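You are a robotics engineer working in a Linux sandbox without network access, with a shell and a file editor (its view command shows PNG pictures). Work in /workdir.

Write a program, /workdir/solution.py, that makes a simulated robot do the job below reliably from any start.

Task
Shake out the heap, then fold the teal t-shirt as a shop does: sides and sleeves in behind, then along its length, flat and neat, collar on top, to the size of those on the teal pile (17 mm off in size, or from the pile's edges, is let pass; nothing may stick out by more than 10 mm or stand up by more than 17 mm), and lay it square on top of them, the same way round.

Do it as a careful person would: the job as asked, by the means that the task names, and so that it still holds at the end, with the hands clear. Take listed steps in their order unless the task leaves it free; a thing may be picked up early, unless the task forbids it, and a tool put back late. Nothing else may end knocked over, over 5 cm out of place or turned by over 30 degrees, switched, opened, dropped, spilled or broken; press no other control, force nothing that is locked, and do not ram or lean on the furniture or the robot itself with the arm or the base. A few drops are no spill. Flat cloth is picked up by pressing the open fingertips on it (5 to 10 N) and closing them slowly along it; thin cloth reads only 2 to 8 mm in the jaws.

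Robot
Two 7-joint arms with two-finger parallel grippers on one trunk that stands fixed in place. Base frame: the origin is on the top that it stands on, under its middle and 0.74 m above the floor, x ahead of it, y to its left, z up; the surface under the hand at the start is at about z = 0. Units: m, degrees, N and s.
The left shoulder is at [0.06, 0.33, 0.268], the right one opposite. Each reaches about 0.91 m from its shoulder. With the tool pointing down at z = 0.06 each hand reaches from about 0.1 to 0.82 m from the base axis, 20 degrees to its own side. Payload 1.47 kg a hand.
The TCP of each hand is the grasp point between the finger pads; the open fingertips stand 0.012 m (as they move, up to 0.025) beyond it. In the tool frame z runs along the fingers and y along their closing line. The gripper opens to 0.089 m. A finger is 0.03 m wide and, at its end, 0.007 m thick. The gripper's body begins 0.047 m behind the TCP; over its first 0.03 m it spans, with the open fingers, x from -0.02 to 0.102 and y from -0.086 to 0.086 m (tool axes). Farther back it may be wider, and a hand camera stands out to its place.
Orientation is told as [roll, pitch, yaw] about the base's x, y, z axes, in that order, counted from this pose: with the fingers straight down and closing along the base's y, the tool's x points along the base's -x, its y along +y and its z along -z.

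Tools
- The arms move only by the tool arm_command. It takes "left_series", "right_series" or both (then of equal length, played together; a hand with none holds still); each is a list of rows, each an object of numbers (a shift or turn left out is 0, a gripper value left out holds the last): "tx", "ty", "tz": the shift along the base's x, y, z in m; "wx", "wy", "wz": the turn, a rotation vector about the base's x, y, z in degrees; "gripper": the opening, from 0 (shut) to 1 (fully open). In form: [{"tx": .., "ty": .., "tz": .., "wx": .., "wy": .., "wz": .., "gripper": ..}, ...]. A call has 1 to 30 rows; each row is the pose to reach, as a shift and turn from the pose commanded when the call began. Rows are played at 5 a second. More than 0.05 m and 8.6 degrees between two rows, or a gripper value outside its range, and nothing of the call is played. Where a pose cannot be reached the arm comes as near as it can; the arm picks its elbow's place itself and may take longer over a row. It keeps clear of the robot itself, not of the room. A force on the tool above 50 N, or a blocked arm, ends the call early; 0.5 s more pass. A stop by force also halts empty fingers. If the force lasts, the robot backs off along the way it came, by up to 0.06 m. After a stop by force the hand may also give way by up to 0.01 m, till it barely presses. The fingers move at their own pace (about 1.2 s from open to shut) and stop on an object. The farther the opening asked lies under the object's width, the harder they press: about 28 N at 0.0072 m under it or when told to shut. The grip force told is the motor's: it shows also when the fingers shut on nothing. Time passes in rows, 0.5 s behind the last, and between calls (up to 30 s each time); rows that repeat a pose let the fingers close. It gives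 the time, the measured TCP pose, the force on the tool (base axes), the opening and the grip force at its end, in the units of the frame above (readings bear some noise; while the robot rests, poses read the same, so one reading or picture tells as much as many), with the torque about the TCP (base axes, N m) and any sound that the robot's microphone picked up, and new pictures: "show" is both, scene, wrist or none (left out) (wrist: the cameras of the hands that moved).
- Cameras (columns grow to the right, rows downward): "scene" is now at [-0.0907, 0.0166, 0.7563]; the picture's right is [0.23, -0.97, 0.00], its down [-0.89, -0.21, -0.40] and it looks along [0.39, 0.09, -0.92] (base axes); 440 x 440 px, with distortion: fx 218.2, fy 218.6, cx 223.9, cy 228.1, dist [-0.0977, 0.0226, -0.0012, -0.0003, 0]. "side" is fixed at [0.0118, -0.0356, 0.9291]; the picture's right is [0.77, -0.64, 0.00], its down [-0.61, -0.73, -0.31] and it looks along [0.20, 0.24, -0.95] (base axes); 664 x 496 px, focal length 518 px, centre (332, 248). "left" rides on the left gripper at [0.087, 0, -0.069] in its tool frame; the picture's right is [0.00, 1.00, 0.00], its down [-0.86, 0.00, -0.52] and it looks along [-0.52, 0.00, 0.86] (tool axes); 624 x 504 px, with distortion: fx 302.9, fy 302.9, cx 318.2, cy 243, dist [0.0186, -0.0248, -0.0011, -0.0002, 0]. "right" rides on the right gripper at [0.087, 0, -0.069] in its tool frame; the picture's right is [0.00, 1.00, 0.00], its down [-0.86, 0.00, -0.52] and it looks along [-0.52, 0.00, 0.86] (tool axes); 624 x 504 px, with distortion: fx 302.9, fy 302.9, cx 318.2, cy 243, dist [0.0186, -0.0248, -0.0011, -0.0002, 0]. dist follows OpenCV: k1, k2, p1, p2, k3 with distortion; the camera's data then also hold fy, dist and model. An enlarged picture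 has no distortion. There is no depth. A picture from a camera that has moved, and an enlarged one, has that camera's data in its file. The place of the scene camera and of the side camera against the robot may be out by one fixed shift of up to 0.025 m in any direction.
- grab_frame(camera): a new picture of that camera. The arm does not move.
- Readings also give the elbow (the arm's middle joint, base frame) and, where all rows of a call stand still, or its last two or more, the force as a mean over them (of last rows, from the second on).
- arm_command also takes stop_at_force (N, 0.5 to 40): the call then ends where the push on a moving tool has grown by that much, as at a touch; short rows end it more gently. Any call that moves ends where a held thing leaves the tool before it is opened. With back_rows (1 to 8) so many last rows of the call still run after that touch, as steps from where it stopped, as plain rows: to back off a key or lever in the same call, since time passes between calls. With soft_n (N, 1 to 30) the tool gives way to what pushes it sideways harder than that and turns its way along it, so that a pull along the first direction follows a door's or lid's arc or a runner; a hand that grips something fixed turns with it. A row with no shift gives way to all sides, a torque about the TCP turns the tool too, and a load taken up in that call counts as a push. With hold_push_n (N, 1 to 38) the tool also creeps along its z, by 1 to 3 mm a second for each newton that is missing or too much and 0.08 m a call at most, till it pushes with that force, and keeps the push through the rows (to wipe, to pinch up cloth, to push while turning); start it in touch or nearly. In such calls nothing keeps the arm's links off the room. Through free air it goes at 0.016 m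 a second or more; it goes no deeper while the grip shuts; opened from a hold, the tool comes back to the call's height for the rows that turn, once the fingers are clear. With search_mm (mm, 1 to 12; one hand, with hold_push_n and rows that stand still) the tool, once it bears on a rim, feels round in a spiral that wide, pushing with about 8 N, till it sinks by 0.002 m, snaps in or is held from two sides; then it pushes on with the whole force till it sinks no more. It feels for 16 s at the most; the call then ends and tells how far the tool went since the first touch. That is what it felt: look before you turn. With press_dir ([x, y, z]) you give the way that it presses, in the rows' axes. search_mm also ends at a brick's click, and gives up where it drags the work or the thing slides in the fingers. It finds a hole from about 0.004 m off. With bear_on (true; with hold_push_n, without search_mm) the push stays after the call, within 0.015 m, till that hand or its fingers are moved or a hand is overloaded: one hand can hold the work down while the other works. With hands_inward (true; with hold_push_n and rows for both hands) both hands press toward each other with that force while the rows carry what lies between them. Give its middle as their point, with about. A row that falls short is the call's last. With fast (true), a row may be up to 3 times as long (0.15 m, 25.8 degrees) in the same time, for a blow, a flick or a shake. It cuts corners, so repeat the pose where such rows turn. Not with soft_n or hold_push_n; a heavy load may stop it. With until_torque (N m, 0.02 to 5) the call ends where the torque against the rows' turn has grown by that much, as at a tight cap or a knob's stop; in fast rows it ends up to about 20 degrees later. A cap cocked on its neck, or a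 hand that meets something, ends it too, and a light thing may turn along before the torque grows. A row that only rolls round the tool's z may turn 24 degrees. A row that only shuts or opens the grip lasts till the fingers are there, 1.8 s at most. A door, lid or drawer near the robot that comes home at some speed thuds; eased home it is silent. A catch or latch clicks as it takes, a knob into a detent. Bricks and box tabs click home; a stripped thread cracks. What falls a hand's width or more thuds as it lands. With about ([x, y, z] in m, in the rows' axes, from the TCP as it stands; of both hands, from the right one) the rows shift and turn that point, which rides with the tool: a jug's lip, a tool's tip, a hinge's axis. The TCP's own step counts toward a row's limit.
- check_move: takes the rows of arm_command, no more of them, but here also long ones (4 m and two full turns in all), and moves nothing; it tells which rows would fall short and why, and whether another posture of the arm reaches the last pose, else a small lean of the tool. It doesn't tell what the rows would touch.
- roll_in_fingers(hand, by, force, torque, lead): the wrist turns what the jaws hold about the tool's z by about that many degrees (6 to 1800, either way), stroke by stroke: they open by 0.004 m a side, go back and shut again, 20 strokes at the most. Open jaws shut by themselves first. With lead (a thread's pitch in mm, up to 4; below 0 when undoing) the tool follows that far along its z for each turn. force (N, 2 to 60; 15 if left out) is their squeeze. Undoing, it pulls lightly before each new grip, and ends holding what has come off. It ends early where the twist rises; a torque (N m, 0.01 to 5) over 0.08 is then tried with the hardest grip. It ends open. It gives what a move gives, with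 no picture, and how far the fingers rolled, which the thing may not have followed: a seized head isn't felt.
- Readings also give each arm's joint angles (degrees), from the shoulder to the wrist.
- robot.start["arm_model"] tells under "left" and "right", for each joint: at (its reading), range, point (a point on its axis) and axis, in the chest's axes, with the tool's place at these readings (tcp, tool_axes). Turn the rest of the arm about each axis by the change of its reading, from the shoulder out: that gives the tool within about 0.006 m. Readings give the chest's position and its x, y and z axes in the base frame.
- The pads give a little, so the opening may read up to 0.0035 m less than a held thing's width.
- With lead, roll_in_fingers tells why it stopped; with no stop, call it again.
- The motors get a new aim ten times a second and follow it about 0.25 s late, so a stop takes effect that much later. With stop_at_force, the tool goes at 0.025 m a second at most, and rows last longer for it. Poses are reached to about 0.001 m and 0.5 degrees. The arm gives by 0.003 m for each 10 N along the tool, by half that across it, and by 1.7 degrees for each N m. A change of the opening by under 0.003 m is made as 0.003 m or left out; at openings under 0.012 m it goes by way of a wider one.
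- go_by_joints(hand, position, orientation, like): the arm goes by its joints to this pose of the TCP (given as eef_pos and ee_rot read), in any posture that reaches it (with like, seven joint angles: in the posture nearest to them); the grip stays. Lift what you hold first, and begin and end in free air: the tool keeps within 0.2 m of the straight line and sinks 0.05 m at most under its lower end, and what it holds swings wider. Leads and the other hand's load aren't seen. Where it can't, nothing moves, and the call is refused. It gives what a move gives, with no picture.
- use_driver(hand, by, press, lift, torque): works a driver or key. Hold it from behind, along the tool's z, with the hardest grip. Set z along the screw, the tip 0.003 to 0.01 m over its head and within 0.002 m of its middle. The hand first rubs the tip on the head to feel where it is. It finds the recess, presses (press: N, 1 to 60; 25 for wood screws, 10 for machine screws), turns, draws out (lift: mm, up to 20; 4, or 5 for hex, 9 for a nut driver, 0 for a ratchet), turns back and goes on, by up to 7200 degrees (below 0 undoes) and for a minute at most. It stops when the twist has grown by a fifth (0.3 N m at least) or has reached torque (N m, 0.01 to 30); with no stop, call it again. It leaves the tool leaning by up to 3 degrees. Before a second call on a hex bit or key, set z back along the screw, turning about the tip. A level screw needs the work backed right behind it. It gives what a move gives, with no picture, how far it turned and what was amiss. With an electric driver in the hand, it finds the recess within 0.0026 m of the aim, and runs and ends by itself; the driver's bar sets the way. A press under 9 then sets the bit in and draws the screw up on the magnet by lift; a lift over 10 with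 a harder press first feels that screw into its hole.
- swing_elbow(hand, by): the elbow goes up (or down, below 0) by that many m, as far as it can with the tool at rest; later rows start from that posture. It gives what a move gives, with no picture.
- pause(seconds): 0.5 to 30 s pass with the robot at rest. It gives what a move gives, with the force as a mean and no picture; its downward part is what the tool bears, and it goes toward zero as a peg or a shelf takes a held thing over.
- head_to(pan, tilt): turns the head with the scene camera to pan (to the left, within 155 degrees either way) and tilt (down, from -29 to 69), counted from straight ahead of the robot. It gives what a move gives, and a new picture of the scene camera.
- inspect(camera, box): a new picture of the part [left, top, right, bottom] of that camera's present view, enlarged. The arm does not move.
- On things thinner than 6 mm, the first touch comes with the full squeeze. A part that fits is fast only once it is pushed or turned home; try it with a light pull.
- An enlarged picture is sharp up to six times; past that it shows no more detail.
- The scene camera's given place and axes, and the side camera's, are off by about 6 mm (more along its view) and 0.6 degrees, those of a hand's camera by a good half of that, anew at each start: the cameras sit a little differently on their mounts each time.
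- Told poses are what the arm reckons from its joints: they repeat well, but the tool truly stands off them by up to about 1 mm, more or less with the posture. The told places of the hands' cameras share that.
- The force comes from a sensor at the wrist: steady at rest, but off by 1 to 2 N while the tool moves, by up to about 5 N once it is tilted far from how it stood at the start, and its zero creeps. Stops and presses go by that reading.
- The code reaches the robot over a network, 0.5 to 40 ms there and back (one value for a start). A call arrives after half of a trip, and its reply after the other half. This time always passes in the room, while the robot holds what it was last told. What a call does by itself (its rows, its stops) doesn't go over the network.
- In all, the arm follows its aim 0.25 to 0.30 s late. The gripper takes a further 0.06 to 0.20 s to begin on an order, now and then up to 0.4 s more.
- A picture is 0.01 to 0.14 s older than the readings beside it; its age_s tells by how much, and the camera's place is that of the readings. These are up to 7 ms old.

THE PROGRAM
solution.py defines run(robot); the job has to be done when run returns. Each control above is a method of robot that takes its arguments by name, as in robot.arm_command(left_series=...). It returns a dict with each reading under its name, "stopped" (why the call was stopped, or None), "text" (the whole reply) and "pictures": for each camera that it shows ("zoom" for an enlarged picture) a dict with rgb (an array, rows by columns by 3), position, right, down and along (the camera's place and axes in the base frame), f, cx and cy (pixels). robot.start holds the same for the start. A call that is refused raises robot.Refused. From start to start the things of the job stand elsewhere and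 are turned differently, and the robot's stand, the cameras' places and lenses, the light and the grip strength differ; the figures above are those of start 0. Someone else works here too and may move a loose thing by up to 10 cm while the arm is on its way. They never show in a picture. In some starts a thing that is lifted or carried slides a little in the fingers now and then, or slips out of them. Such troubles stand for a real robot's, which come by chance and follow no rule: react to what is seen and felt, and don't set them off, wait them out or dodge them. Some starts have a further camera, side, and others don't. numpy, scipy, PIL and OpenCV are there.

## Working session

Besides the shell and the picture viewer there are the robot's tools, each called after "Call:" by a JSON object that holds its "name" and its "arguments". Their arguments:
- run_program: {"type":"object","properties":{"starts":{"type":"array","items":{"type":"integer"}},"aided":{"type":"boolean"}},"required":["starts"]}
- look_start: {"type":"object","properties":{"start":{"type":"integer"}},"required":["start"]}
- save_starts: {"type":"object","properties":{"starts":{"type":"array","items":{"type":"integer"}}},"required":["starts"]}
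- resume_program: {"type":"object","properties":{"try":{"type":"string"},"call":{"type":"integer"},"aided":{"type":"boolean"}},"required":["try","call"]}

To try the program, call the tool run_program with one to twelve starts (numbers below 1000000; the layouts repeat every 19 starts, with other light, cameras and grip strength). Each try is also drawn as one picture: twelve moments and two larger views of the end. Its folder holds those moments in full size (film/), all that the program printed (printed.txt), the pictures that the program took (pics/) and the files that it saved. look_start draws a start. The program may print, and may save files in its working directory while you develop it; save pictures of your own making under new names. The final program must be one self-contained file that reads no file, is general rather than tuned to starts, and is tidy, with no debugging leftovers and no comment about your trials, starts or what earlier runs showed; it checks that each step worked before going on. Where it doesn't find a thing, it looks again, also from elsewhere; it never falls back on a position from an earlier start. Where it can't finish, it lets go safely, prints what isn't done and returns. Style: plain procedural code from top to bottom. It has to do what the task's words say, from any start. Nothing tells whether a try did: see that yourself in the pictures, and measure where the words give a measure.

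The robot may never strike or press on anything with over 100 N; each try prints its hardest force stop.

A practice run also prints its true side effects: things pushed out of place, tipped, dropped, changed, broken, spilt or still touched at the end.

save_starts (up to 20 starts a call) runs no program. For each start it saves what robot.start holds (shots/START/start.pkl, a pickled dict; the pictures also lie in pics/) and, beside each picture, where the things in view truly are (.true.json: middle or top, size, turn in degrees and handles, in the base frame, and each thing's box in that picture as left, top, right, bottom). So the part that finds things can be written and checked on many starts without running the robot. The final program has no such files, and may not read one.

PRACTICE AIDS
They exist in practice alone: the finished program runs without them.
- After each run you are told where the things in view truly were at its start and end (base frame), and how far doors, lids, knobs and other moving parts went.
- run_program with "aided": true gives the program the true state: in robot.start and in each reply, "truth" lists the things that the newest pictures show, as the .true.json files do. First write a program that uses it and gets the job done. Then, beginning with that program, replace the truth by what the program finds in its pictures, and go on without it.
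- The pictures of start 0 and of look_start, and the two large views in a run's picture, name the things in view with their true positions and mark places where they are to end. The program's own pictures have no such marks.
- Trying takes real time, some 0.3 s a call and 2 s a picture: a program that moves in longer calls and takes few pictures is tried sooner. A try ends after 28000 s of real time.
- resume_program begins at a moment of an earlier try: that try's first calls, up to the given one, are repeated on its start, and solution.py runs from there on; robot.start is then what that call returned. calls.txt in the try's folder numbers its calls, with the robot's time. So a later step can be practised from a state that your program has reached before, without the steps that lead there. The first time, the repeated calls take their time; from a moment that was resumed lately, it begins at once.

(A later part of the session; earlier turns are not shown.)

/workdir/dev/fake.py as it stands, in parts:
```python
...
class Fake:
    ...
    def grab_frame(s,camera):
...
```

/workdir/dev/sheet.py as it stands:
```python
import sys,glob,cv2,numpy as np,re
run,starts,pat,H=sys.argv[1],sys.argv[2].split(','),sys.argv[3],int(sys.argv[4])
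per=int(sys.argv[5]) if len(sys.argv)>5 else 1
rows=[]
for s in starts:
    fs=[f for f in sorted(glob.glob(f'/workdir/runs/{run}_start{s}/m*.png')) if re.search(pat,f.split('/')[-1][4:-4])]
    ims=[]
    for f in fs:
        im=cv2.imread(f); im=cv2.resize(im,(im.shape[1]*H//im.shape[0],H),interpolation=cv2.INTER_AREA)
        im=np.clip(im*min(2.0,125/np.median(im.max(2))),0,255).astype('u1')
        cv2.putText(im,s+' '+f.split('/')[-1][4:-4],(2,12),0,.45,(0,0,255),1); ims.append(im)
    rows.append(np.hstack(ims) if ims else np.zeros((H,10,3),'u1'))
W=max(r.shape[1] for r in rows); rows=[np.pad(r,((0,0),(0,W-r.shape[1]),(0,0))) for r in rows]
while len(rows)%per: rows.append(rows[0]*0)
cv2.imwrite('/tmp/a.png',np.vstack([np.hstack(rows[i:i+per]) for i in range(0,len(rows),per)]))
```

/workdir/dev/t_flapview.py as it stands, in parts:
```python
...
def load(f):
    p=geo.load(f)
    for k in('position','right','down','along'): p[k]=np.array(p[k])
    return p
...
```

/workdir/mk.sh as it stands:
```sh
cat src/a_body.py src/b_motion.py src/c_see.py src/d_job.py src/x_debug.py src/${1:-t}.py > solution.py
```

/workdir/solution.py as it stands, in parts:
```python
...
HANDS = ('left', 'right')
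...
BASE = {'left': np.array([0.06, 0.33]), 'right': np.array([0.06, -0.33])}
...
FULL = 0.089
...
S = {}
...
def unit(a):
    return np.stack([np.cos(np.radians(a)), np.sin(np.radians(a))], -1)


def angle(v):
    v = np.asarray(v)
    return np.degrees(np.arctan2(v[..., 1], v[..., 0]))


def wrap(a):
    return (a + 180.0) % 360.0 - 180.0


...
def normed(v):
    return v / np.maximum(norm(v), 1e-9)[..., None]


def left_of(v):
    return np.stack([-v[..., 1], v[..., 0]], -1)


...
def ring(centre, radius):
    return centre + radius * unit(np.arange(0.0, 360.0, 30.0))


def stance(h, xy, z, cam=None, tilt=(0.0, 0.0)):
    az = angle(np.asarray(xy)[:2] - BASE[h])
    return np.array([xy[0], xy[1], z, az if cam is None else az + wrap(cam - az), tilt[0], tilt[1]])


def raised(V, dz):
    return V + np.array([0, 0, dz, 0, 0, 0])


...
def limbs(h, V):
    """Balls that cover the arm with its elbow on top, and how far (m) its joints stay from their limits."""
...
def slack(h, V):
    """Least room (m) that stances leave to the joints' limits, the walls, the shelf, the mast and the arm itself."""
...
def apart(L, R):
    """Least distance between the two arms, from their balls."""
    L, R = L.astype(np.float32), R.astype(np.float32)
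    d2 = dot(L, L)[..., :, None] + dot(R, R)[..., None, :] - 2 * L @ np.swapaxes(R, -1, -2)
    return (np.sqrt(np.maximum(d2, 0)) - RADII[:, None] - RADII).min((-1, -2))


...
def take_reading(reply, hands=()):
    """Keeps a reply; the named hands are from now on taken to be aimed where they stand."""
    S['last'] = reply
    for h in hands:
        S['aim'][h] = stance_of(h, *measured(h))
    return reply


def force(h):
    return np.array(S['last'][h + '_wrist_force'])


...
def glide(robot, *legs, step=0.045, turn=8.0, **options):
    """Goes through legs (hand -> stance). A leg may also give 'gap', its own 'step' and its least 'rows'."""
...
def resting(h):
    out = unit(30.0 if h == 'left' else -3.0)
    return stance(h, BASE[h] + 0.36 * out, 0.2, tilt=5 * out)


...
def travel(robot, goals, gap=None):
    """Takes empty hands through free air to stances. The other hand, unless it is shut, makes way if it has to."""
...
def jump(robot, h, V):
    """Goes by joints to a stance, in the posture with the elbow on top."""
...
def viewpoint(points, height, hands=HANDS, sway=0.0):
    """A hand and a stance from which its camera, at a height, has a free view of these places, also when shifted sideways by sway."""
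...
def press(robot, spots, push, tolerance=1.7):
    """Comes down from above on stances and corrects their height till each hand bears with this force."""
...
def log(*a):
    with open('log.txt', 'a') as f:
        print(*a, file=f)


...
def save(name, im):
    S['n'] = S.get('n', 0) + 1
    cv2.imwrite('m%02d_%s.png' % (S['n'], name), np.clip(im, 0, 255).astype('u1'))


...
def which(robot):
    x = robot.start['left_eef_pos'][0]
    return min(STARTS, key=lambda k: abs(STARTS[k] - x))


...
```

```bash
cd /workdir
cat > /tmp/d2.py <<'E'
import numpy as np, json, glob
g={}; exec(open('/workdir/solution.py').read(),g)
globals().update(g)
S['edges']=[]
for z in (0.001,0.06,0.28):
  for cam in (0,180,90):
    out=[]
    for lean in (0,10,20,30,40,50,60,70):
        r=np.arange(0.5,1.0,0.005); az=60
        V=np.array([stance('right',BASE['right']+x*unit(az),z,az+cam,lean*unit(az)) for x in r])
        s=slack('right',V); out.append(round(float(r[s>0.005].max()),3) if (s>0.005).any() else None)
    print(z,cam,out)
for k in range(19):
    T={}
    for f in glob.glob(f'/workdir/shots/{k}/pics/*.true.json'):
        d=json.load(open(f)); d=d if isinstance(d,list) else d['things']
        for t in d: T[t['name']+(str(t['centre'][2]) if t['name'].startswith('folded') else '')]=(np.round(t['centre'][:2],3).tolist(),t.get('yaw'))
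    print(k,{n[:3]+n[-3:]:v for n,v in T.items() if n!='teal t-shirt'})
E
python3 /tmp/d2.py
```

```text
0.001 0 [0.715, 0.745, 0.785, 0.825, 0.85, None, None, None]
0.001 180 [None, None, None, 0.65, 0.74, None, None, None]
0.001 90 [0.715, 0.75, 0.795, 0.83, 0.855, 0.79, None, None]
0.06 0 [0.71, 0.745, 0.785, 0.825, 0.86, 0.88, None, None]
0.06 180 [None, None, None, 0.58, 0.74, 0.785, None, None]
0.06 90 [0.71, 0.75, 0.795, 0.835, 0.865, 0.885, None, None]
0.28 0 [0.645, 0.685, 0.74, 0.79, 0.835, 0.87, 0.895, None]
0.28 180 [None, None, None, None, None, None, 0.785, 0.835]
0.28 90 [0.645, 0.695, 0.745, 0.795, 0.84, 0.875, 0.9, 0.84]
0 {}
1 {'fol031': ([0.264, -0.012], 64.0), 'fol.01': ([0.25, -0.012], 61.0)}
2 {'fol031': ([0.222, -0.096], 59.0), 'fol.01': ([0.206, -0.097], 57.0)}
3 {'fol031': ([0.089, 0.508], -95.0)}
4 {'fol031': ([0.273, -0.025], 55.0), 'fol.01': ([0.257, -0.026], 52.0)}
5 {}
6 {}
7 {'fol031': ([0.219, -0.092], 65.0), 'fol.01': ([0.206, -0.093], 62.0)}
8 {'fol031': ([0.258, -0.039], 30.0), 'fol.01': ([0.251, -0.032], 27.0)}
9 {'fol031': ([0.147, 0.539], -71.0), 'fol.01': ([0.155, 0.549], -74.0)}
10 {'fol031': ([0.14, 0.526], -96.0), 'fol.01': ([0.149, 0.524], -98.0)}
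11 {'fol031': ([0.098, 0.528], -117.0)}
12 {'fol031': ([0.135, 0.53], -90.0), 'fol.01': ([0.145, 0.533], -92.0)}
13 {}
14 {'fol031': ([0.134, 0.551], -94.0), 'fol.01': ([0.144, 0.549], -97.0), 'duster': ([0.281, 0.764], None)}
15 {'fol031': ([0.132, 0.504], -84.0), 'fol.01': ([0.144, 0.512], -87.0)}
16 {'fol031': ([0.104, 0.534], -59.0)}
17 {}
18 {}
```

View /workdir/runs/021_start0/film.png

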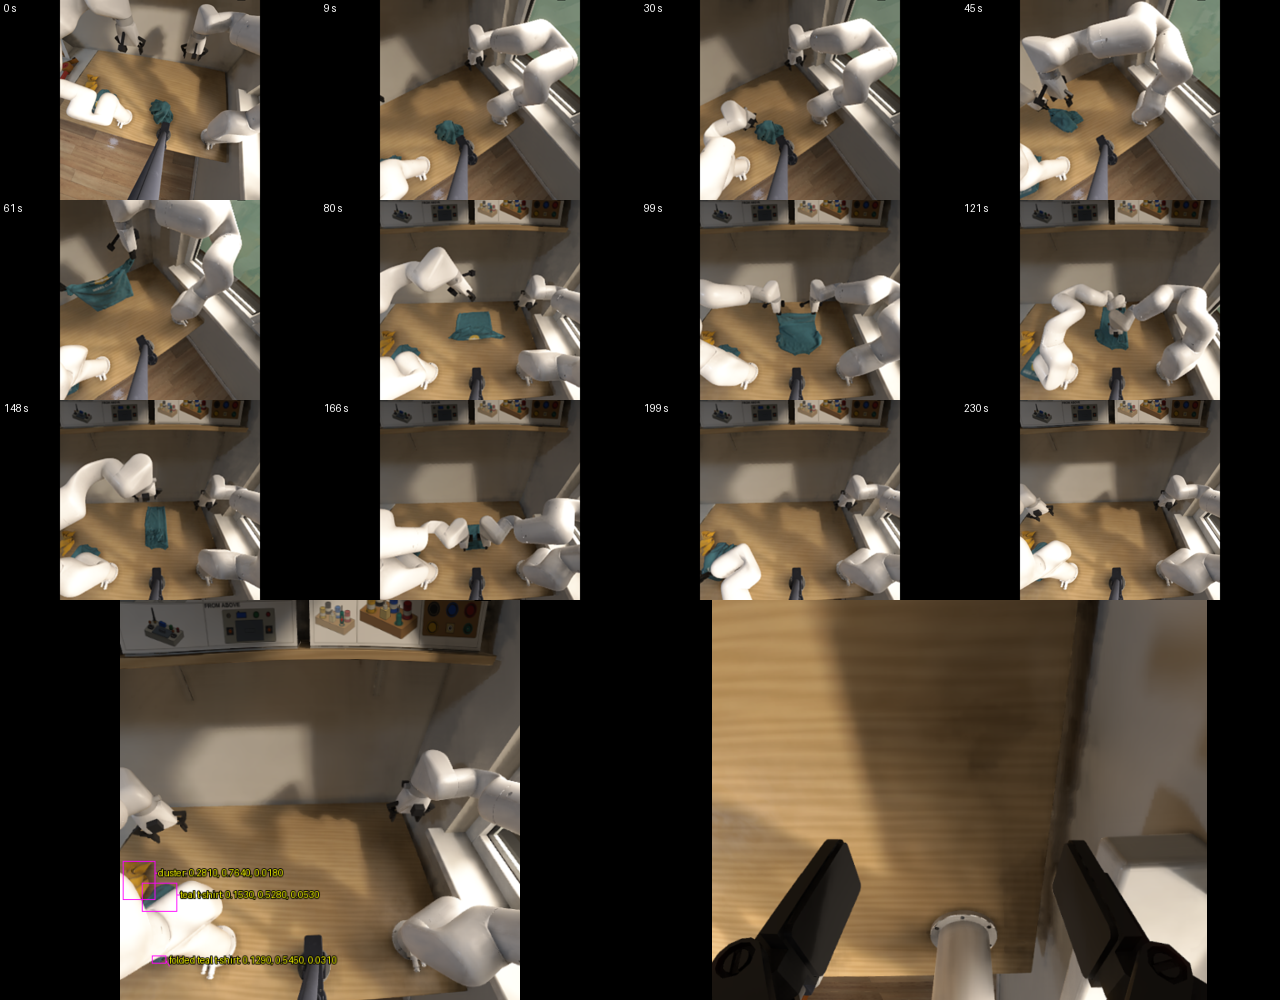

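```bash
cd /workdir; cat > /tmp/d3.py <<'E'
import numpy as np, itertools
g={}; exec(open('/workdir/solution.py').read(),g)
globals().update(g)
S['edges']=[(unit(a),o,w) for a,o,w in ((0,.72,'back'),(180,.08,False),(-90,.46,'end'))]
piles={0:(.129,.545,-105),6:(.096,.555,-98),3:(.089,.508,-95),9:(.147,.539,-71),10:(.14,.526,-96),11:(.098,.528,-117),13:(.101,.552,-75),14:(.134,.551,-94),15:(.132,.504,-84),16:(.104,.534,-59)}
for k,(x,y,yaw) in piles.items():
    up=unit(yaw+90.); d=left_of(up); F=np.array([x,y])-0.10*up
    out=[]
    for l in (0.22,0.18,0.15,0.12,0.09,0.06,0.03,0):
        z=0.05+l*0.9
        pl=F+l*up+0.06*d; pr=F+l*up-0.07*d
        VL=np.array([stance('left',pl,z,angle(d),a*d+b*up) for a in range(-50,11,10) for b in (0,15,30)]); sl=slack('left',VL)
        VL=VL[np.argsort(-np.minimum(sl,.02))[:8]]
        c=list(itertools.product(range(30,81,5),range(70,161,10),(-30,0,30)))
        VR=np.array([stance('right',pr,z,az+sp,a*unit(float(az))) for a,az,sp in c]); sr=slack('right',VR)
        room=np.minimum(np.minimum(slack('left',VL)[:,None],sr),apart(limbs('left',VL)[0][:,None],limbs('right',VR)[0][None]))
        i,j=np.unravel_index(room.argmax(),room.shape); out.append('%.3f(%d,%d)'%(room[i,j],c[j][0],c[j][1]))
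    print(k,yaw+90,*out)
E
python3 /tmp/d3.py
```

```text
0 -15 0.052(55,110) 0.034(65,130) 0.017(75,140) 0.017(75,140) 0.011(75,140) -0.000(65,140) -0.002(80,140) -0.012(80,140)
6 -8 0.043(55,110) 0.023(65,130) 0.013(75,140) 0.010(75,140) 0.004(70,140) -0.010(75,140) -0.009(80,140) -0.015(80,150)
3 -5 0.044(60,130) 0.022(70,140) 0.014(80,150) 0.001(80,150) -0.010(70,160) -0.025(40,160) -0.029(80,160) -0.019(75,160)
9 19 0.022(60,90) 0.033(60,100) 0.037(60,110) 0.035(60,120) 0.032(60,130) 0.018(70,140) 0.005(70,150) -0.008(80,150)
10 -6 0.054(55,110) 0.040(55,120) 0.027(65,130) 0.025(70,140) 0.014(75,140) 0.001(75,150) -0.006(80,150) -0.010(75,150)
11 -27 0.028(70,140) 0.017(80,150) -0.001(80,150) -0.006(80,150) -0.008(70,150) -0.009(70,150) -0.009(75,150) -0.025(80,150)
13 15 0.025(65,100) 0.029(60,110) 0.027(60,120) 0.017(70,130) 0.014(75,140) -0.004(70,150) -0.011(80,150) -0.017(55,160)
14 -4 0.045(55,100) 0.040(55,110) 0.025(50,120) 0.019(65,130) 0.013(75,140) 0.006(60,140) -0.004(80,140) -0.002(75,140)
15 6 0.054(50,100) 0.045(55,120) 0.029(65,130) 0.026(70,140) 0.014(70,150) -0.005(80,150) -0.008(80,160) -0.027(75,160)
16 31 0.011(60,90) 0.025(65,110) 0.027(65,120) 0.025(65,130) 0.019(70,140) 0.004(70,150) -0.009(80,150) -0.020(75,160)
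```

```bash
cd /workdir; cat > /tmp/d4.py <<'E'
import numpy as np, itertools
g={}; exec(open('/workdir/solution.py').read(),g)
globals().update(g)
S['edges']=[(unit(a),o,w) for a,o,w in ((0,.72,'back'),(180,.08,False),(-90,.46,'end'))]
piles={0:(.129,.545,-105),6:(.096,.555,-98),3:(.089,.508,-95),9:(.147,.539,-71),10:(.14,.526,-96),11:(.098,.528,-117),13:(.101,.552,-75),14:(.134,.551,-94),15:(.132,.504,-84),16:(.104,.534,-59)}
for k,(x,y,yaw) in piles.items():
    up=unit(yaw+90.); d=left_of(up); F=np.array([x,y])-0.135*up
    out=[]
    for t,smax in ((0,0),(0,8),(0.025,0),(0.025,8),(0,20),(0,35)):
        c=list(itertools.product(range(-20,51,5),(-smax,0,smax),(0,180)))
        V=np.array([[stance('left',F+t*d+s*up,0.006,angle(up)+fl,a*up+b*d) for s in (0,0.05,0.1,0.15)] for a,b,fl in c]); s=slack('left',V)
        i=np.minimum(s[:,0],.03).argmax(); out.append('%.3f%s%.3f'%(s[i,0],str(c[i]).replace(' ',''),s[i].min()))
    print(k,yaw+90,*out)
E
python3 /tmp/d4.py; python3 -c "
import pickle;s=pickle.load(open('/workdir/shots/0/start.pkl','rb'));print(s['arm_model']['left']['range'])"
```

```text
0 -15 0.043(15,0,180)-0.016 0.031(-5,-8,0)0.009 0.037(5,0,0)0.001 0.049(-20,-8,0)0.042 0.061(-20,-20,0)0.061 0.045(-20,-35,0)0.045
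6 -8 0.032(10,0,180)-0.019 0.033(-10,-8,0)0.013 0.034(0,0,0)0.003 0.052(-20,-8,0)0.045 0.061(-20,-20,0)0.061 0.045(-20,-35,0)0.045
3 -5 0.045(25,0,180)-0.046 0.030(15,-8,180)-0.032 0.043(20,0,180)-0.030 0.035(10,-8,0)-0.010 0.031(-20,-20,0)0.026 0.045(-20,-35,0)0.045
9 19 0.012(45,0,180)-0.033 0.018(45,-8,180)-0.010 0.018(45,0,180)-0.008 0.029(40,-8,180)0.007 0.030(-20,-20,0)0.030 0.045(-20,-35,0)0.045
10 -6 0.046(30,0,180)-0.021 0.030(20,-8,0)-0.005 0.033(20,0,180)-0.008 0.034(10,-8,0)0.014 0.049(-20,-20,0)0.049 0.045(-20,-35,0)0.045
11 -27 0.033(5,0,180)-0.048 0.032(-10,-8,0)-0.021 0.035(0,0,0)-0.028 0.043(-20,-8,0)0.012 0.061(-20,-20,0)0.040 0.045(-20,-35,0)0.045
13 15 0.039(35,0,180)-0.014 0.032(25,-8,180)0.001 0.043(30,0,180)0.006 0.032(15,-8,0)0.017 0.052(-20,-20,0)0.052 0.045(-20,-35,0)0.045
14 -4 0.031(20,0,180)-0.011 0.032(10,-8,0)0.011 0.031(15,0,0)0.010 0.043(-20,-8,0)0.043 0.061(-20,-20,0)0.061 0.045(-20,-35,0)0.045
15 6 0.029(40,0,180)-0.047 0.037(35,-8,180)-0.029 0.034(35,0,180)-0.029 0.040(30,-8,180)-0.009 0.038(20,-20,0)0.012 0.045(-20,-35,0)0.045
16 31 0.008(50,0,180)-0.043 0.018(45,-8,180)-0.028 0.018(45,0,180)-0.025 0.029(40,-8,180)-0.009 0.037(35,-20,180)0.008 0.045(-20,-35,0)0.045
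[[-175.0, 175.0], [-116.0, 118.0], [-175.0, 175.0], [-3.0, 181.0], [-175.0, 175.0], [-95.0, 178.0], [-175.0, 175.0]]
```

```bash
cd /workdir; cat > src/t_push.py <<'E'


P = dict(bite=0.013)


def slide(c, a, C, A, f):
    """Places and directions of a thing that slides on an arc from one pose to another."""
    turn = wrap(A - a) or 1e-3
    part = (np.exp(1j * np.radians(turn) * f) - 1) / (np.exp(1j * np.radians(turn)) - 1) * complex(*(C - c))
    return c + np.c_[part.real, part.imag], a + turn * f


def pile_truth(robot, c):
    h, V = viewpoint(ring(c, 0.16), 0.42, ['left'])
    travel(robot, {h: V}, FULL)
    r = robot.grab_frame(camera='left')
    save('p', r['pictures']['left']['rgb'][::2, ::2, ::-1])
    T = sorted([t for t in r['truth'] if t['name'].startswith('folded')], key=lambda t: -t['centre'][2])
    log('pile', S['last']['time'], [(t['centre'], t['yaw']) for t in T])
    return np.array(T[0]['centre'][:2]), T[0]['yaw'] + 90.0


def push(robot, c, a, C, A, wide, lean):
    sign = np.sign((C - c) @ unit(a))
    Cs, As = slide(c, a, C, A, np.linspace(0, 1, 9))
    u = sign * unit(As)
    v = Cs[1] - Cs[0]; um = normed(u[0] + u[1])
    t = (-0.115 * (v @ left_of(um)) - 0.08 ** 2 * np.radians(As[1] - As[0])) / (v @ um)
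    log('push', np.round(C, 3), round(A), 't', round(t, 3), 'beta', round(wrap(angle(v) - angle(um))))
    t = np.clip(t, -0.04, 0.04) if wide else t
    p = Cs - (0.115 + (0.012 if wide else 0.007)) * u + t * left_of(u)
    p = np.vstack([p[0] - 0.025 * u[0], p]); u = np.vstack([u[0], u])
    if wide:
        ways = [np.c_[p, np.full(len(p), 0.005), angle(u) + f, lean * u] for f in (0, 180, -180)]
    else:
        ways = [np.c_[p, np.full(len(p), 0.004), angle(left_of(u)) + f, -sign * lean * left_of(u)] for f in (0, 180, -180)]
    for V in ways:
        V[:, 3] = np.unwrap(V[:, 3], period=360); V[:, 3] += stance('left', V[0], 0, V[0, 3])[3] - V[0, 3]
    V = max(ways, key=lambda V: slack('left', V).min())
    log('   slack', np.round(slack('left', V), 3))
    travel(robot, {'left': raised(V[0], 0.08)}, FULL if wide else 0.0)
    glide(robot, {'left': V[0], 'rows': 3})
    log('   F', force('left'))
    glide(robot, *[{'left': W} for W in V[1:]], step=0.02)
    log('   F', force('left'))
    glide(robot, {'left': V[-1] - np.r_[0.015 * u[-1], 0, 0, 0, 0]}, {'left': V[-1] - np.r_[0.02 * u[-1], -0.08, 0, 0, 0]})


def run(robot):
    try:
        k = which(robot)
        S.update(aim={}, model=robot.start['arm_model'], chest=robot.start['chest position'], seen=None, places={})
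        S['edges'] = [(unit(a), o, w) for a, o, w in ((0., .72, 'back'), (180., .08, False), (-90., .46, 'end'))]
        take_reading(robot.start, HANDS)
        for h in HANDS[::-1]:
            jump(robot, h, resting(h))
        c0, a0 = c, a = pile_truth(robot, np.array([0.13, 0.53]))
        if k == 0:
            for f in (5.0, 20.0):
                V = stance('left', c, 0.041, a + 90, 25 * unit(a - 90))
                travel(robot, {'left': raised(V, 0.06)}, FULL)
                press(robot, {'left': V}, f)
                V = S['aim']['left'] + np.r_[0.025 * unit(a), 0, 0, 0, 0]
                glide(robot, {'left': V}, step=0.008); log('   F', force('left'))
                glide(robot, {'left': raised(V, 0.06)})
                c, a = pile_truth(robot, c)
            return
        beta = {16: -18, 3: -5, 11: 8}[k]; turn = {16: -35, 3: -20, 11: -5}[k]
        C, A = c + 0.33 * unit(a + beta + turn / 2), a + turn
        push(robot, c, a, C, A, False, 28)
        c, a = pile_truth(robot, C)
        Cs, As = slide(c, a, c0, a0, np.array([0.8]))
        push(robot, c, a, Cs[0], As[0], True, 25)
        c, a = pile_truth(robot, Cs[0])
        push(robot, c, a, c0, a0, True, 25)
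        c, a = pile_truth(robot, c0)
    except Exception:
        log(traceback.format_exc())
E
sh mk.sh t_push; python3 -c "exec(open('solution.py').read())"
```

```text
(no output)
```

Call:
{"name": "run_program", "arguments": {"starts": [0,3,11,16], "aided": true}}

```text
start 0: the program ran to its end; ended at 43 s after 26 calls; force stops 0; side effects: none; picture: runs/022_start0/film.png
truly, at the start (base frame, m): teal t-shirt middle [0.169, 0.057, 0.032], its own corners (two of the hem, then the upper outer ends) [[0.165, 0.136, 0.001], [0.174, 0.064, 0.001], [0.071, 0.008, 0.001], [0.246, 0.112, 0.001]], the middle of its top edge [0.147, -0.027, 0.005], 20% lying open
truly, at the end (base frame, m): teal t-shirt middle [0.169, 0.057, 0.032], its own corners (two of the hem, then the upper outer ends) [[0.165, 0.136, 0.001], [0.174, 0.064, 0.001], [0.071, 0.008, 0.001], [0.246, 0.112, 0.001]], the middle of its top edge [0.147, -0.027, 0.005], 20% lying open; folded teal t-shirt middle [0.15, 0.541, 0.031], turned -105.0 degrees; folded teal t-shirt middle [0.159, 0.541, 0.01], turned -108.0 degrees; duster middle [0.281, 0.764, 0.018], its own corners [[0.374, 0.816, 0.005], [0.371, 0.729, 0.01], [0.189, 0.758, 0.001], [0.242, 0.85, 0.001]], 25% lying open

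start 3: the program ran to its end; ended at 40 s after 16 calls; force stops 0; side effects: tee pile was pushed out of place; tee pile was pushed out of place; picture: runs/022_start3/film.png
truly, at the start (base frame, m): teal t-shirt middle [0.151, 0.063, 0.032], its own corners (two of the hem, then the upper outer ends) [[0.155, -0.016, 0.001], [0.146, 0.056, 0.001], [0.249, 0.112, 0.001], [0.074, 0.008, 0.001]], the middle of its top edge [0.173, 0.147, 0.005], 20% lying open; folded teal t-shirt middle [0.089, 0.508, 0.031], turned -95.0 degrees
truly, at the end (base frame, m): teal t-shirt middle [0.151, 0.063, 0.032], its own corners (two of the hem, then the upper outer ends) [[0.155, -0.016, 0.001], [0.146, 0.056, 0.001], [0.249, 0.112, 0.001], [0.074, 0.008, 0.001]], the middle of its top edge [0.173, 0.147, 0.005], 20% lying open; folded teal t-shirt middle [0.275, 0.453, 0.01], turned -115.0 degrees; folded teal t-shirt middle [0.15, 0.487, 0.028], turned -102.0 degrees; duster middle [0.281, 0.764, 0.018], its own corners [[0.375, 0.816, 0.005], [0.372, 0.729, 0.01], [0.19, 0.757, 0.001], [0.243, 0.85, 0.001]], 25% lying open

start 11: the program ran to its end; ended at 22 s after 8 calls; force stops 1, the hardest at 50 N; side effects: tee pile was pushed out of place; tee pile is still touched; picture: runs/022_start11/film.png
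truly, at the start (base frame, m): teal t-shirt middle [0.169, 0.057, 0.032], its own corners (two of the hem, then the upper outer ends) [[0.165, 0.136, 0.001], [0.174, 0.064, 0.001], [0.071, 0.008, 0.001], [0.246, 0.112, 0.001]], the middle of its top edge [0.147, -0.027, 0.005], 20% lying open; folded teal t-shirt middle [0.098, 0.528, 0.031], turned -117.0 degrees
truly, at the end (base frame, m): teal t-shirt middle [0.169, 0.057, 0.032], its own corners (two of the hem, then the upper outer ends) [[0.165, 0.136, 0.001], [0.174, 0.064, 0.001], [0.071, 0.008, 0.001], [0.246, 0.112, 0.001]], the middle of its top edge [0.147, -0.027, 0.005], 20% lying open; folded teal t-shirt middle [0.369, 0.419, 0.01], turned -126.0 degrees; folded teal t-shirt middle [0.384, 0.405, 0.031], turned -124.0 degrees; duster middle [0.281, 0.764, 0.018], its own corners [[0.375, 0.816, 0.005], [0.372, 0.729, 0.01], [0.19, 0.757, 0.001], [0.243, 0.85, 0.001]], 25% lying open

start 16: the program ran to its end; ended at 48 s after 21 calls; force stops 1, the hardest at 50 N; side effects: tee pile was pushed out of place; tee pile was pushed out of place; tee pile is still touched; picture: runs/022_start16/film.png
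truly, at the start (base frame, m): teal t-shirt middle [0.151, 0.063, 0.032], its own corners (two of the hem, then the upper outer ends) [[0.155, -0.016, 0.001], [0.146, 0.056, 0.001], [0.249, 0.112, 0.001], [0.074, 0.008, 0.001]], the middle of its top edge [0.173, 0.147, 0.005], 20% lying open; folded teal t-shirt middle [0.104, 0.534, 0.031], turned -59.0 degrees
truly, at the end (base frame, m): teal t-shirt middle [0.151, 0.063, 0.032], its own corners (two of the hem, then the upper outer ends) [[0.155, -0.016, 0.001], [0.146, 0.056, 0.001], [0.249, 0.112, 0.001], [0.074, 0.008, 0.001]], the middle of its top edge [0.173, 0.147, 0.005], 20% lying open; folded teal t-shirt middle [0.31, 0.571, 0.01], turned -69.0 degrees; folded teal t-shirt middle [0.182, 0.532, 0.028], turned -55.0 degrees; duster middle [0.281, 0.764, 0.018], its own corners [[0.375, 0.816, 0.005], [0.372, 0.729, 0.01], [0.19, 0.757, 0.001], [0.243, 0.85, 0.001]], 25% lying open
```

```bash
cd /workdir; for s in 0 3 11 16; do echo "--- $s"; grep -v "^  File\|^    " runs/022_start$s/log.txt | cut -c1-260; done; python3 dev/sheet.py 022 0,3,11,16 '_p' 252 1
```

```text
--- 0
pile 10.3 [([0.129, 0.545, 0.031], -105.0), ([0.139, 0.545, 0.01], -108.0)]
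   elbow left [0.14 0.16 0.5 ] [-0.1577, 0.17, 0.3918] 10.3
   press {'l': (0.0, 0.041)}
   press {'l': (-0.1, 0.0372)}
   press {'l': (-0.2, 0.0334)}
   press {'l': (0.5, 0.0296)}
   F [-1.3  0.1  3.6]
pile 26.9 [([0.134, 0.544, 0.031], -105.0), ([0.143, 0.544, 0.01], -108.0)]
   elbow left [-0.09  0.22  0.5 ] [0.2451, 0.1101, 0.344] 26.9
   press {'l': (0.2, 0.041)}
   press {'l': (-0.1, 0.036)}
   press {'l': (0.1, 0.031)}
   press {'l': (2.9, 0.026)}
   F [-3.6  1.5  8.5]
pile 43.0 [([0.15, 0.541, 0.031], -105.0), ([0.159, 0.541, 0.01], -108.0)]
--- 3
pile 10.0 [([0.089, 0.508, 0.031], -95.0), ([0.099, 0.507, 0.01], -97.0)]
push [0.399 0.395] -25 t 0.017 beta -5
   slack [0.051 0.051 0.051 0.051 0.051 0.051 0.051 0.051 0.051 0.051]
   elbow left [0.14 0.16 0.5 ] [-0.1551, 0.167, 0.3939] 10.0
   F [-0.1 -0.1  0.1]
   F [-7.4  3.1 14.2]
pile 27.5 [([0.391, 0.372, 0.031], -126.0), ([0.386, 0.382, 0.01], -128.0)]
push [0.155 0.494] -11 t -0.003 beta -4
   slack [0.058 0.058 0.058 0.058 0.058 0.058 0.058 0.058 0.058 0.058]
   elbow left [-0.13  0.35  0.5 ] [-0.0179, 0.0719, 0.3931] 27.5
   F [-0.1 -0.2  0.4]
   F [ 3.2 -1.5  6.7]
   >> 40.1 stopped in row 3 (left hand): the held thing left the tool; the commanded pose is now the measured one [([0.052, 0.3448, 0.5651], [0.2952, 0.4686, 0.1109]), ([-0.0099, -0.326, 0.557], [0.4252, -0.3492, 0.2249])]
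Traceback (most recent call last):
<run_path>.Slip: [{'left': array([  0.29934681,   0.46846436,   0.085     , -11.2       ,

--- 11
pile 9.9 [([0.098, 0.528, 0.031], -117.0), ([0.107, 0.532, 0.01], -120.0)]
push [0.405 0.407] -32 t -0.014 beta 8
   slack [0.051 0.051 0.051 0.051 0.051 0.051 0.051 0.051 0.051 0.051]
   elbow left [0.14 0.16 0.5 ] [-0.156, 0.1672, 0.3921] 9.9
   F [ 0.5  0.2 -0.3]
   >> 21.6 stopped in row 26 (left hand): the force on the tool passed its limit at 50 N (the readings are from after the stop); the commanded pose is now the measured one [([0.09, 0.3889, 0.5581], [0.2605, 0.4708, 0.0369]), ([-0.0099, -0.324, 0.5569], [0.4257
Traceback (most recent call last):
<run_path>.Halt: an arm was stopped

--- 16
pile 10.1 [([0.104, 0.534, 0.031], -59.0), ([0.11, 0.539, 0.01], -62.0)]
push [0.433 0.508] -4 t 0.05 beta -18
   slack [0.051 0.051 0.051 0.051 0.051 0.051 0.051 0.051 0.051 0.051]
   elbow left [0.14 0.16 0.5 ] [-0.1559, 0.1679, 0.393] 10.1
   F [0.4 0.  1.9]
   F [ 0.3 -0.1  1.9]
pile 26.7 [([0.447, 0.574, 0.031], -73.0), ([0.442, 0.584, 0.01], -76.0)]
push [0.172 0.549] 28 t 0.031 beta -17
   slack [-0.015  0.009  0.044  0.058  0.058  0.058  0.058  0.058  0.058  0.058]
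   travel room -0.015 2
   elbow left [-0.07  0.27  0.53] [0.0551, 0.1169, 0.4761] 26.7
   F [ 0.2 -0.7  0.5]
   F [ 4.  -0.5  7.3]
pile 41.7 [([0.182, 0.531, 0.028], -55.0), ([0.31, 0.571, 0.01], -69.0)]
push [0.104 0.534] 31 t 0.088 beta -35
   slack [0.058 0.058 0.058 0.058 0.058 0.058 0.058 0.058 0.058 0.058]
   elbow left [0.08 0.16 0.51] [-0.109, 0.1881, 0.468] 41.7
   >> 48.0 stopped in row 3 (left hand): the force on the tool passed its limit at 50 N (the readings are from after the stop); the commanded pose is now the measured one [([0.1181, 0.4792, 0.519], [0.3269, 0.5833, 0.038]), ([-0.01, -0.3259, 0.557], [0.425, -0
Traceback (most recent call last):
<run_path>.Halt: an arm was stopped
```

View /tmp/a.png

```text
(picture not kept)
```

```bash
cd /workdir; python3 - <<'E'
p='src/t_push.py'; s=open(p).read()
a=s.index("def push(robot"); b=s.index("def run(robot)")
s=s[:a]+'''def drag(robot, c, a, C, A, N, gap):
    Cs, As = slide(c, a, C, A, np.linspace(0, 1, 9))
    u = unit(As)
    options = []
    for lean in range(0, 41, 5):
        V = np.c_[Cs, np.full(len(Cs), 0.035), As + 90, -lean * left_of(u)]
        options.append((min(slack('left', raised(V, -0.02)).min(), 0.02) - 1e-4 * lean, lean, V))
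    room, lean, V = max(options, key=lambda o: o[0])
    log('drag', np.round(C, 3), round(A), 'lean', lean, round(room, 3))
    travel(robot, {'left': raised(V[0], 0.06)}, gap)
    zero = force('left')[2]; dz = -0.006
    for _ in range(7):
        glide(robot, {'left': raised(V[0], dz), 'rows': 2})
        f = force('left')[2] - zero
        log('   z', round(0.035 + dz, 4), round(f, 1))
        if f > N - 2:
            break
        dz -= min((N - f) * 0.0006, 0.006)
    for part in (V[1:5], V[5:]):
        glide(robot, *[{'left': raised(W, dz)} for W in part], step=0.025)
        log('   F', force('left'))
    glide(robot, {'left': raised(V[-1], 0.05)})


'''+s[b:s.index("        if k == 0:")]+'''        beta, turn, N, gap = {16: (-18, -28, 20, FULL), 3: (-5, -20, 12, FULL), 11: (8, -5, 20, 0.06), 0: (-5, -30, 28, FULL)}[k]
        C, A = c + 0.3 * unit(a + beta + turn / 2), a + turn
        drag(robot, c, a, C, A, N, gap)
        c, a = pile_truth(robot, C)
        drag(robot, c, a, c0, a0, N, gap)
        c, a = pile_truth(robot, c0)
    except Exception:
        log(traceback.format_exc())
'''
open(p,'w').write(s)
E
sh mk.sh t_push; python3 -c "exec(open('solution.py').read())"
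```

```text
(no output)
```

Call:
{"name": "run_program", "arguments": {"starts": [0,3,11,16], "aided": true}}

```text
start 0: the program ran to its end; ended at 20 s after 11 calls; force stops 1, the hardest at 50 N; side effects: tee pile is still touched; picture: runs/023_start0/film.png
truly, at the start (base frame, m): teal t-shirt middle [0.169, 0.057, 0.032], its own corners (two of the hem, then the upper outer ends) [[0.165, 0.136, 0.001], [0.174, 0.064, 0.001], [0.071, 0.008, 0.001], [0.246, 0.112, 0.001]], the middle of its top edge [0.147, -0.027, 0.005], 20% lying open
truly, at the end (base frame, m): teal t-shirt middle [0.169, 0.057, 0.032], its own corners (two of the hem, then the upper outer ends) [[0.165, 0.136, 0.001], [0.174, 0.064, 0.001], [0.071, 0.008, 0.001], [0.246, 0.112, 0.001]], the middle of its top edge [0.147, -0.027, 0.005], 20% lying open; folded teal t-shirt middle [0.148, 0.542, 0.028], turned -107.0 degrees; folded teal t-shirt middle [0.144, 0.545, 0.01], turned -108.0 degrees; duster middle [0.281, 0.764, 0.018], its own corners [[0.374, 0.816, 0.005], [0.371, 0.729, 0.01], [0.189, 0.758, 0.001], [0.242, 0.85, 0.001]], 25% lying open

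start 3: the program ran to its end; ended at 43 s after 24 calls; force stops 0; side effects: none; picture: runs/023_start3/film.png
truly, at the start (base frame, m): teal t-shirt middle [0.151, 0.063, 0.032], its own corners (two of the hem, then the upper outer ends) [[0.155, -0.016, 0.001], [0.146, 0.056, 0.001], [0.249, 0.112, 0.001], [0.074, 0.008, 0.001]], the middle of its top edge [0.173, 0.147, 0.005], 20% lying open; folded teal t-shirt middle [0.089, 0.508, 0.031], turned -95.0 degrees
truly, at the end (base frame, m): teal t-shirt middle [0.151, 0.063, 0.032], its own corners (two of the hem, then the upper outer ends) [[0.155, -0.016, 0.001], [0.146, 0.056, 0.001], [0.249, 0.112, 0.001], [0.074, 0.008, 0.001]], the middle of its top edge [0.173, 0.147, 0.005], 20% lying open; folded teal t-shirt middle [0.094, 0.508, 0.031], turned -96.0 degrees; folded teal t-shirt middle [0.08, 0.51, 0.01], turned -98.0 degrees; duster middle [0.281, 0.764, 0.018], its own corners [[0.375, 0.816, 0.005], [0.372, 0.729, 0.01], [0.19, 0.757, 0.001], [0.243, 0.85, 0.001]], 25% lying open

start 11: the program ran to its end; ended at 23 s after 11 calls; force stops 0; side effects: tee pile was pushed out of place; picture: runs/023_start11/film.png
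truly, at the start (base frame, m): teal t-shirt middle [0.169, 0.057, 0.032], its own corners (two of the hem, then the upper outer ends) [[0.165, 0.136, 0.001], [0.174, 0.064, 0.001], [0.071, 0.008, 0.001], [0.246, 0.112, 0.001]], the middle of its top edge [0.147, -0.027, 0.005], 20% lying open; folded teal t-shirt middle [0.098, 0.528, 0.031], turned -117.0 degrees
truly, at the end (base frame, m): teal t-shirt middle [0.169, 0.057, 0.032], its own corners (two of the hem, then the upper outer ends) [[0.165, 0.136, 0.001], [0.174, 0.064, 0.001], [0.071, 0.008, 0.001], [0.246, 0.112, 0.001]], the middle of its top edge [0.147, -0.027, 0.005], 20% lying open; folded teal t-shirt middle [0.361, 0.426, 0.031], turned -122.0 degrees; folded teal t-shirt middle [0.367, 0.429, 0.01], turned -124.0 degrees; duster middle [0.281, 0.764, 0.018], its own corners [[0.375, 0.816, 0.005], [0.372, 0.729, 0.01], [0.19, 0.757, 0.001], [0.243, 0.85, 0.001]], 25% lying open

start 16: the program ran to its end; ended at 24 s after 12 calls; force stops 0; side effects: tee pile was pushed out of place; picture: runs/023_start16/film.png
truly, at the start (base frame, m): teal t-shirt middle [0.151, 0.063, 0.032], its own corners (two of the hem, then the upper outer ends) [[0.155, -0.016, 0.001], [0.146, 0.056, 0.001], [0.249, 0.112, 0.001], [0.074, 0.008, 0.001]], the middle of its top edge [0.173, 0.147, 0.005], 20% lying open; folded teal t-shirt middle [0.104, 0.534, 0.031], turned -59.0 degrees
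truly, at the end (base frame, m): teal t-shirt middle [0.151, 0.063, 0.032], its own corners (two of the hem, then the upper outer ends) [[0.155, -0.016, 0.001], [0.146, 0.056, 0.001], [0.249, 0.112, 0.001], [0.074, 0.008, 0.001]], the middle of its top edge [0.173, 0.147, 0.005], 20% lying open; folded teal t-shirt middle [0.389, 0.533, 0.031], turned -85.0 degrees; folded teal t-shirt middle [0.4, 0.54, 0.01], turned -88.0 degrees; duster middle [0.281, 0.764, 0.018], its own corners [[0.375, 0.816, 0.005], [0.372, 0.729, 0.01], [0.19, 0.757, 0.001], [0.243, 0.85, 0.001]], 25% lying open
```

```bash
cd /workdir; for s in 0 3 11 16; do echo "--- $s"; grep -v "^  File\|^    \|elbow\|Traceback" runs/023_start$s/log.txt | cut -c1-160 | tr '\n' ';' ; echo; done
```

```text
--- 0
pile 10.7 [([0.129, 0.545, 0.031], -105.0), ([0.139, 0.545, 0.01], -108.0)];drag [0.375 0.373] -45 lean 15 0.018;   z 0.029 0.9;   z 0.023 6.4;   z 0.017 21.2;   z 0.0129 33.7;   >> 20.2 stopped in row 4 (left hand): the force on the tool passed its limit at 50 N (the readings are from after the stop); the commanded pose is now the me;<run_path>.Halt: an arm was stopped;;
--- 3
pile 10.6 [([0.089, 0.508, 0.031], -95.0), ([0.099, 0.507, 0.01], -97.0)];drag [0.371 0.405] -25 lean 25 0.018;   z 0.029 1.3;   z 0.023 8.0;   z 0.0206 13.8;   F [-4.7  2.  11.1];   F [-5.3  2.5 11.5];pile 27.7 [([0.356, 0.416, 0.031], -112.0), ([0.343, 0.431, 0.01], -114.0)];drag [0.089 0.508] -5 lean 25 0.018;   z 0.029 1.4;   z 0.023 7.1;   z 0.0201 12.9;   F [ 5.5 -1.7 10.8];   F [ 6.  -2.4 14.9];pile 43.0 [([0.094, 0.508, 0.031], -96.0), ([0.08, 0.51, 0.01], -98.0)];
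--- 11
pile 11.0 [([0.098, 0.528, 0.031], -117.0), ([0.107, 0.532, 0.01], -120.0)];drag [0.377 0.418] -32 lean 20 0.018;   z 0.029 5.4;   z 0.023 23.1;   F [-7.5  1.5 21.5];   F [-10.3   3.7  23.1];   >> 23.1 stopped in row 2 (left hand): the held thing left the tool; the commanded pose is now the measured one [([0.041, 0.4649, 0.5331], [0.3738, 0.4135, 0.;<run_path>.Slip: [{'left': array([  0.37712527,   0.41804963,   0.085     ,  58.        ,;;
--- 16
pile 9.8 [([0.104, 0.534, 0.031], -59.0), ([0.11, 0.539, 0.01], -62.0)];drag [0.404 0.529] 3 lean 20 0.018;   z 0.029 1.0;   z 0.023 7.3;   z 0.017 22.6;   F [-7.7 -1.1 20.5];   F [-8.5 -0.1 18.9];   >> 24.3 stopped in row 2 (left hand): the held thing left the tool; the commanded pose is now the measured one [([0.1839, 0.2951, 0.5358], [0.404, 0.5225, 0.;<run_path>.Slip: [{'left': array([ 4.03954309e-01,  5.28764278e-01,  8.50000000e-02,  9.30000000e+01,;;
```

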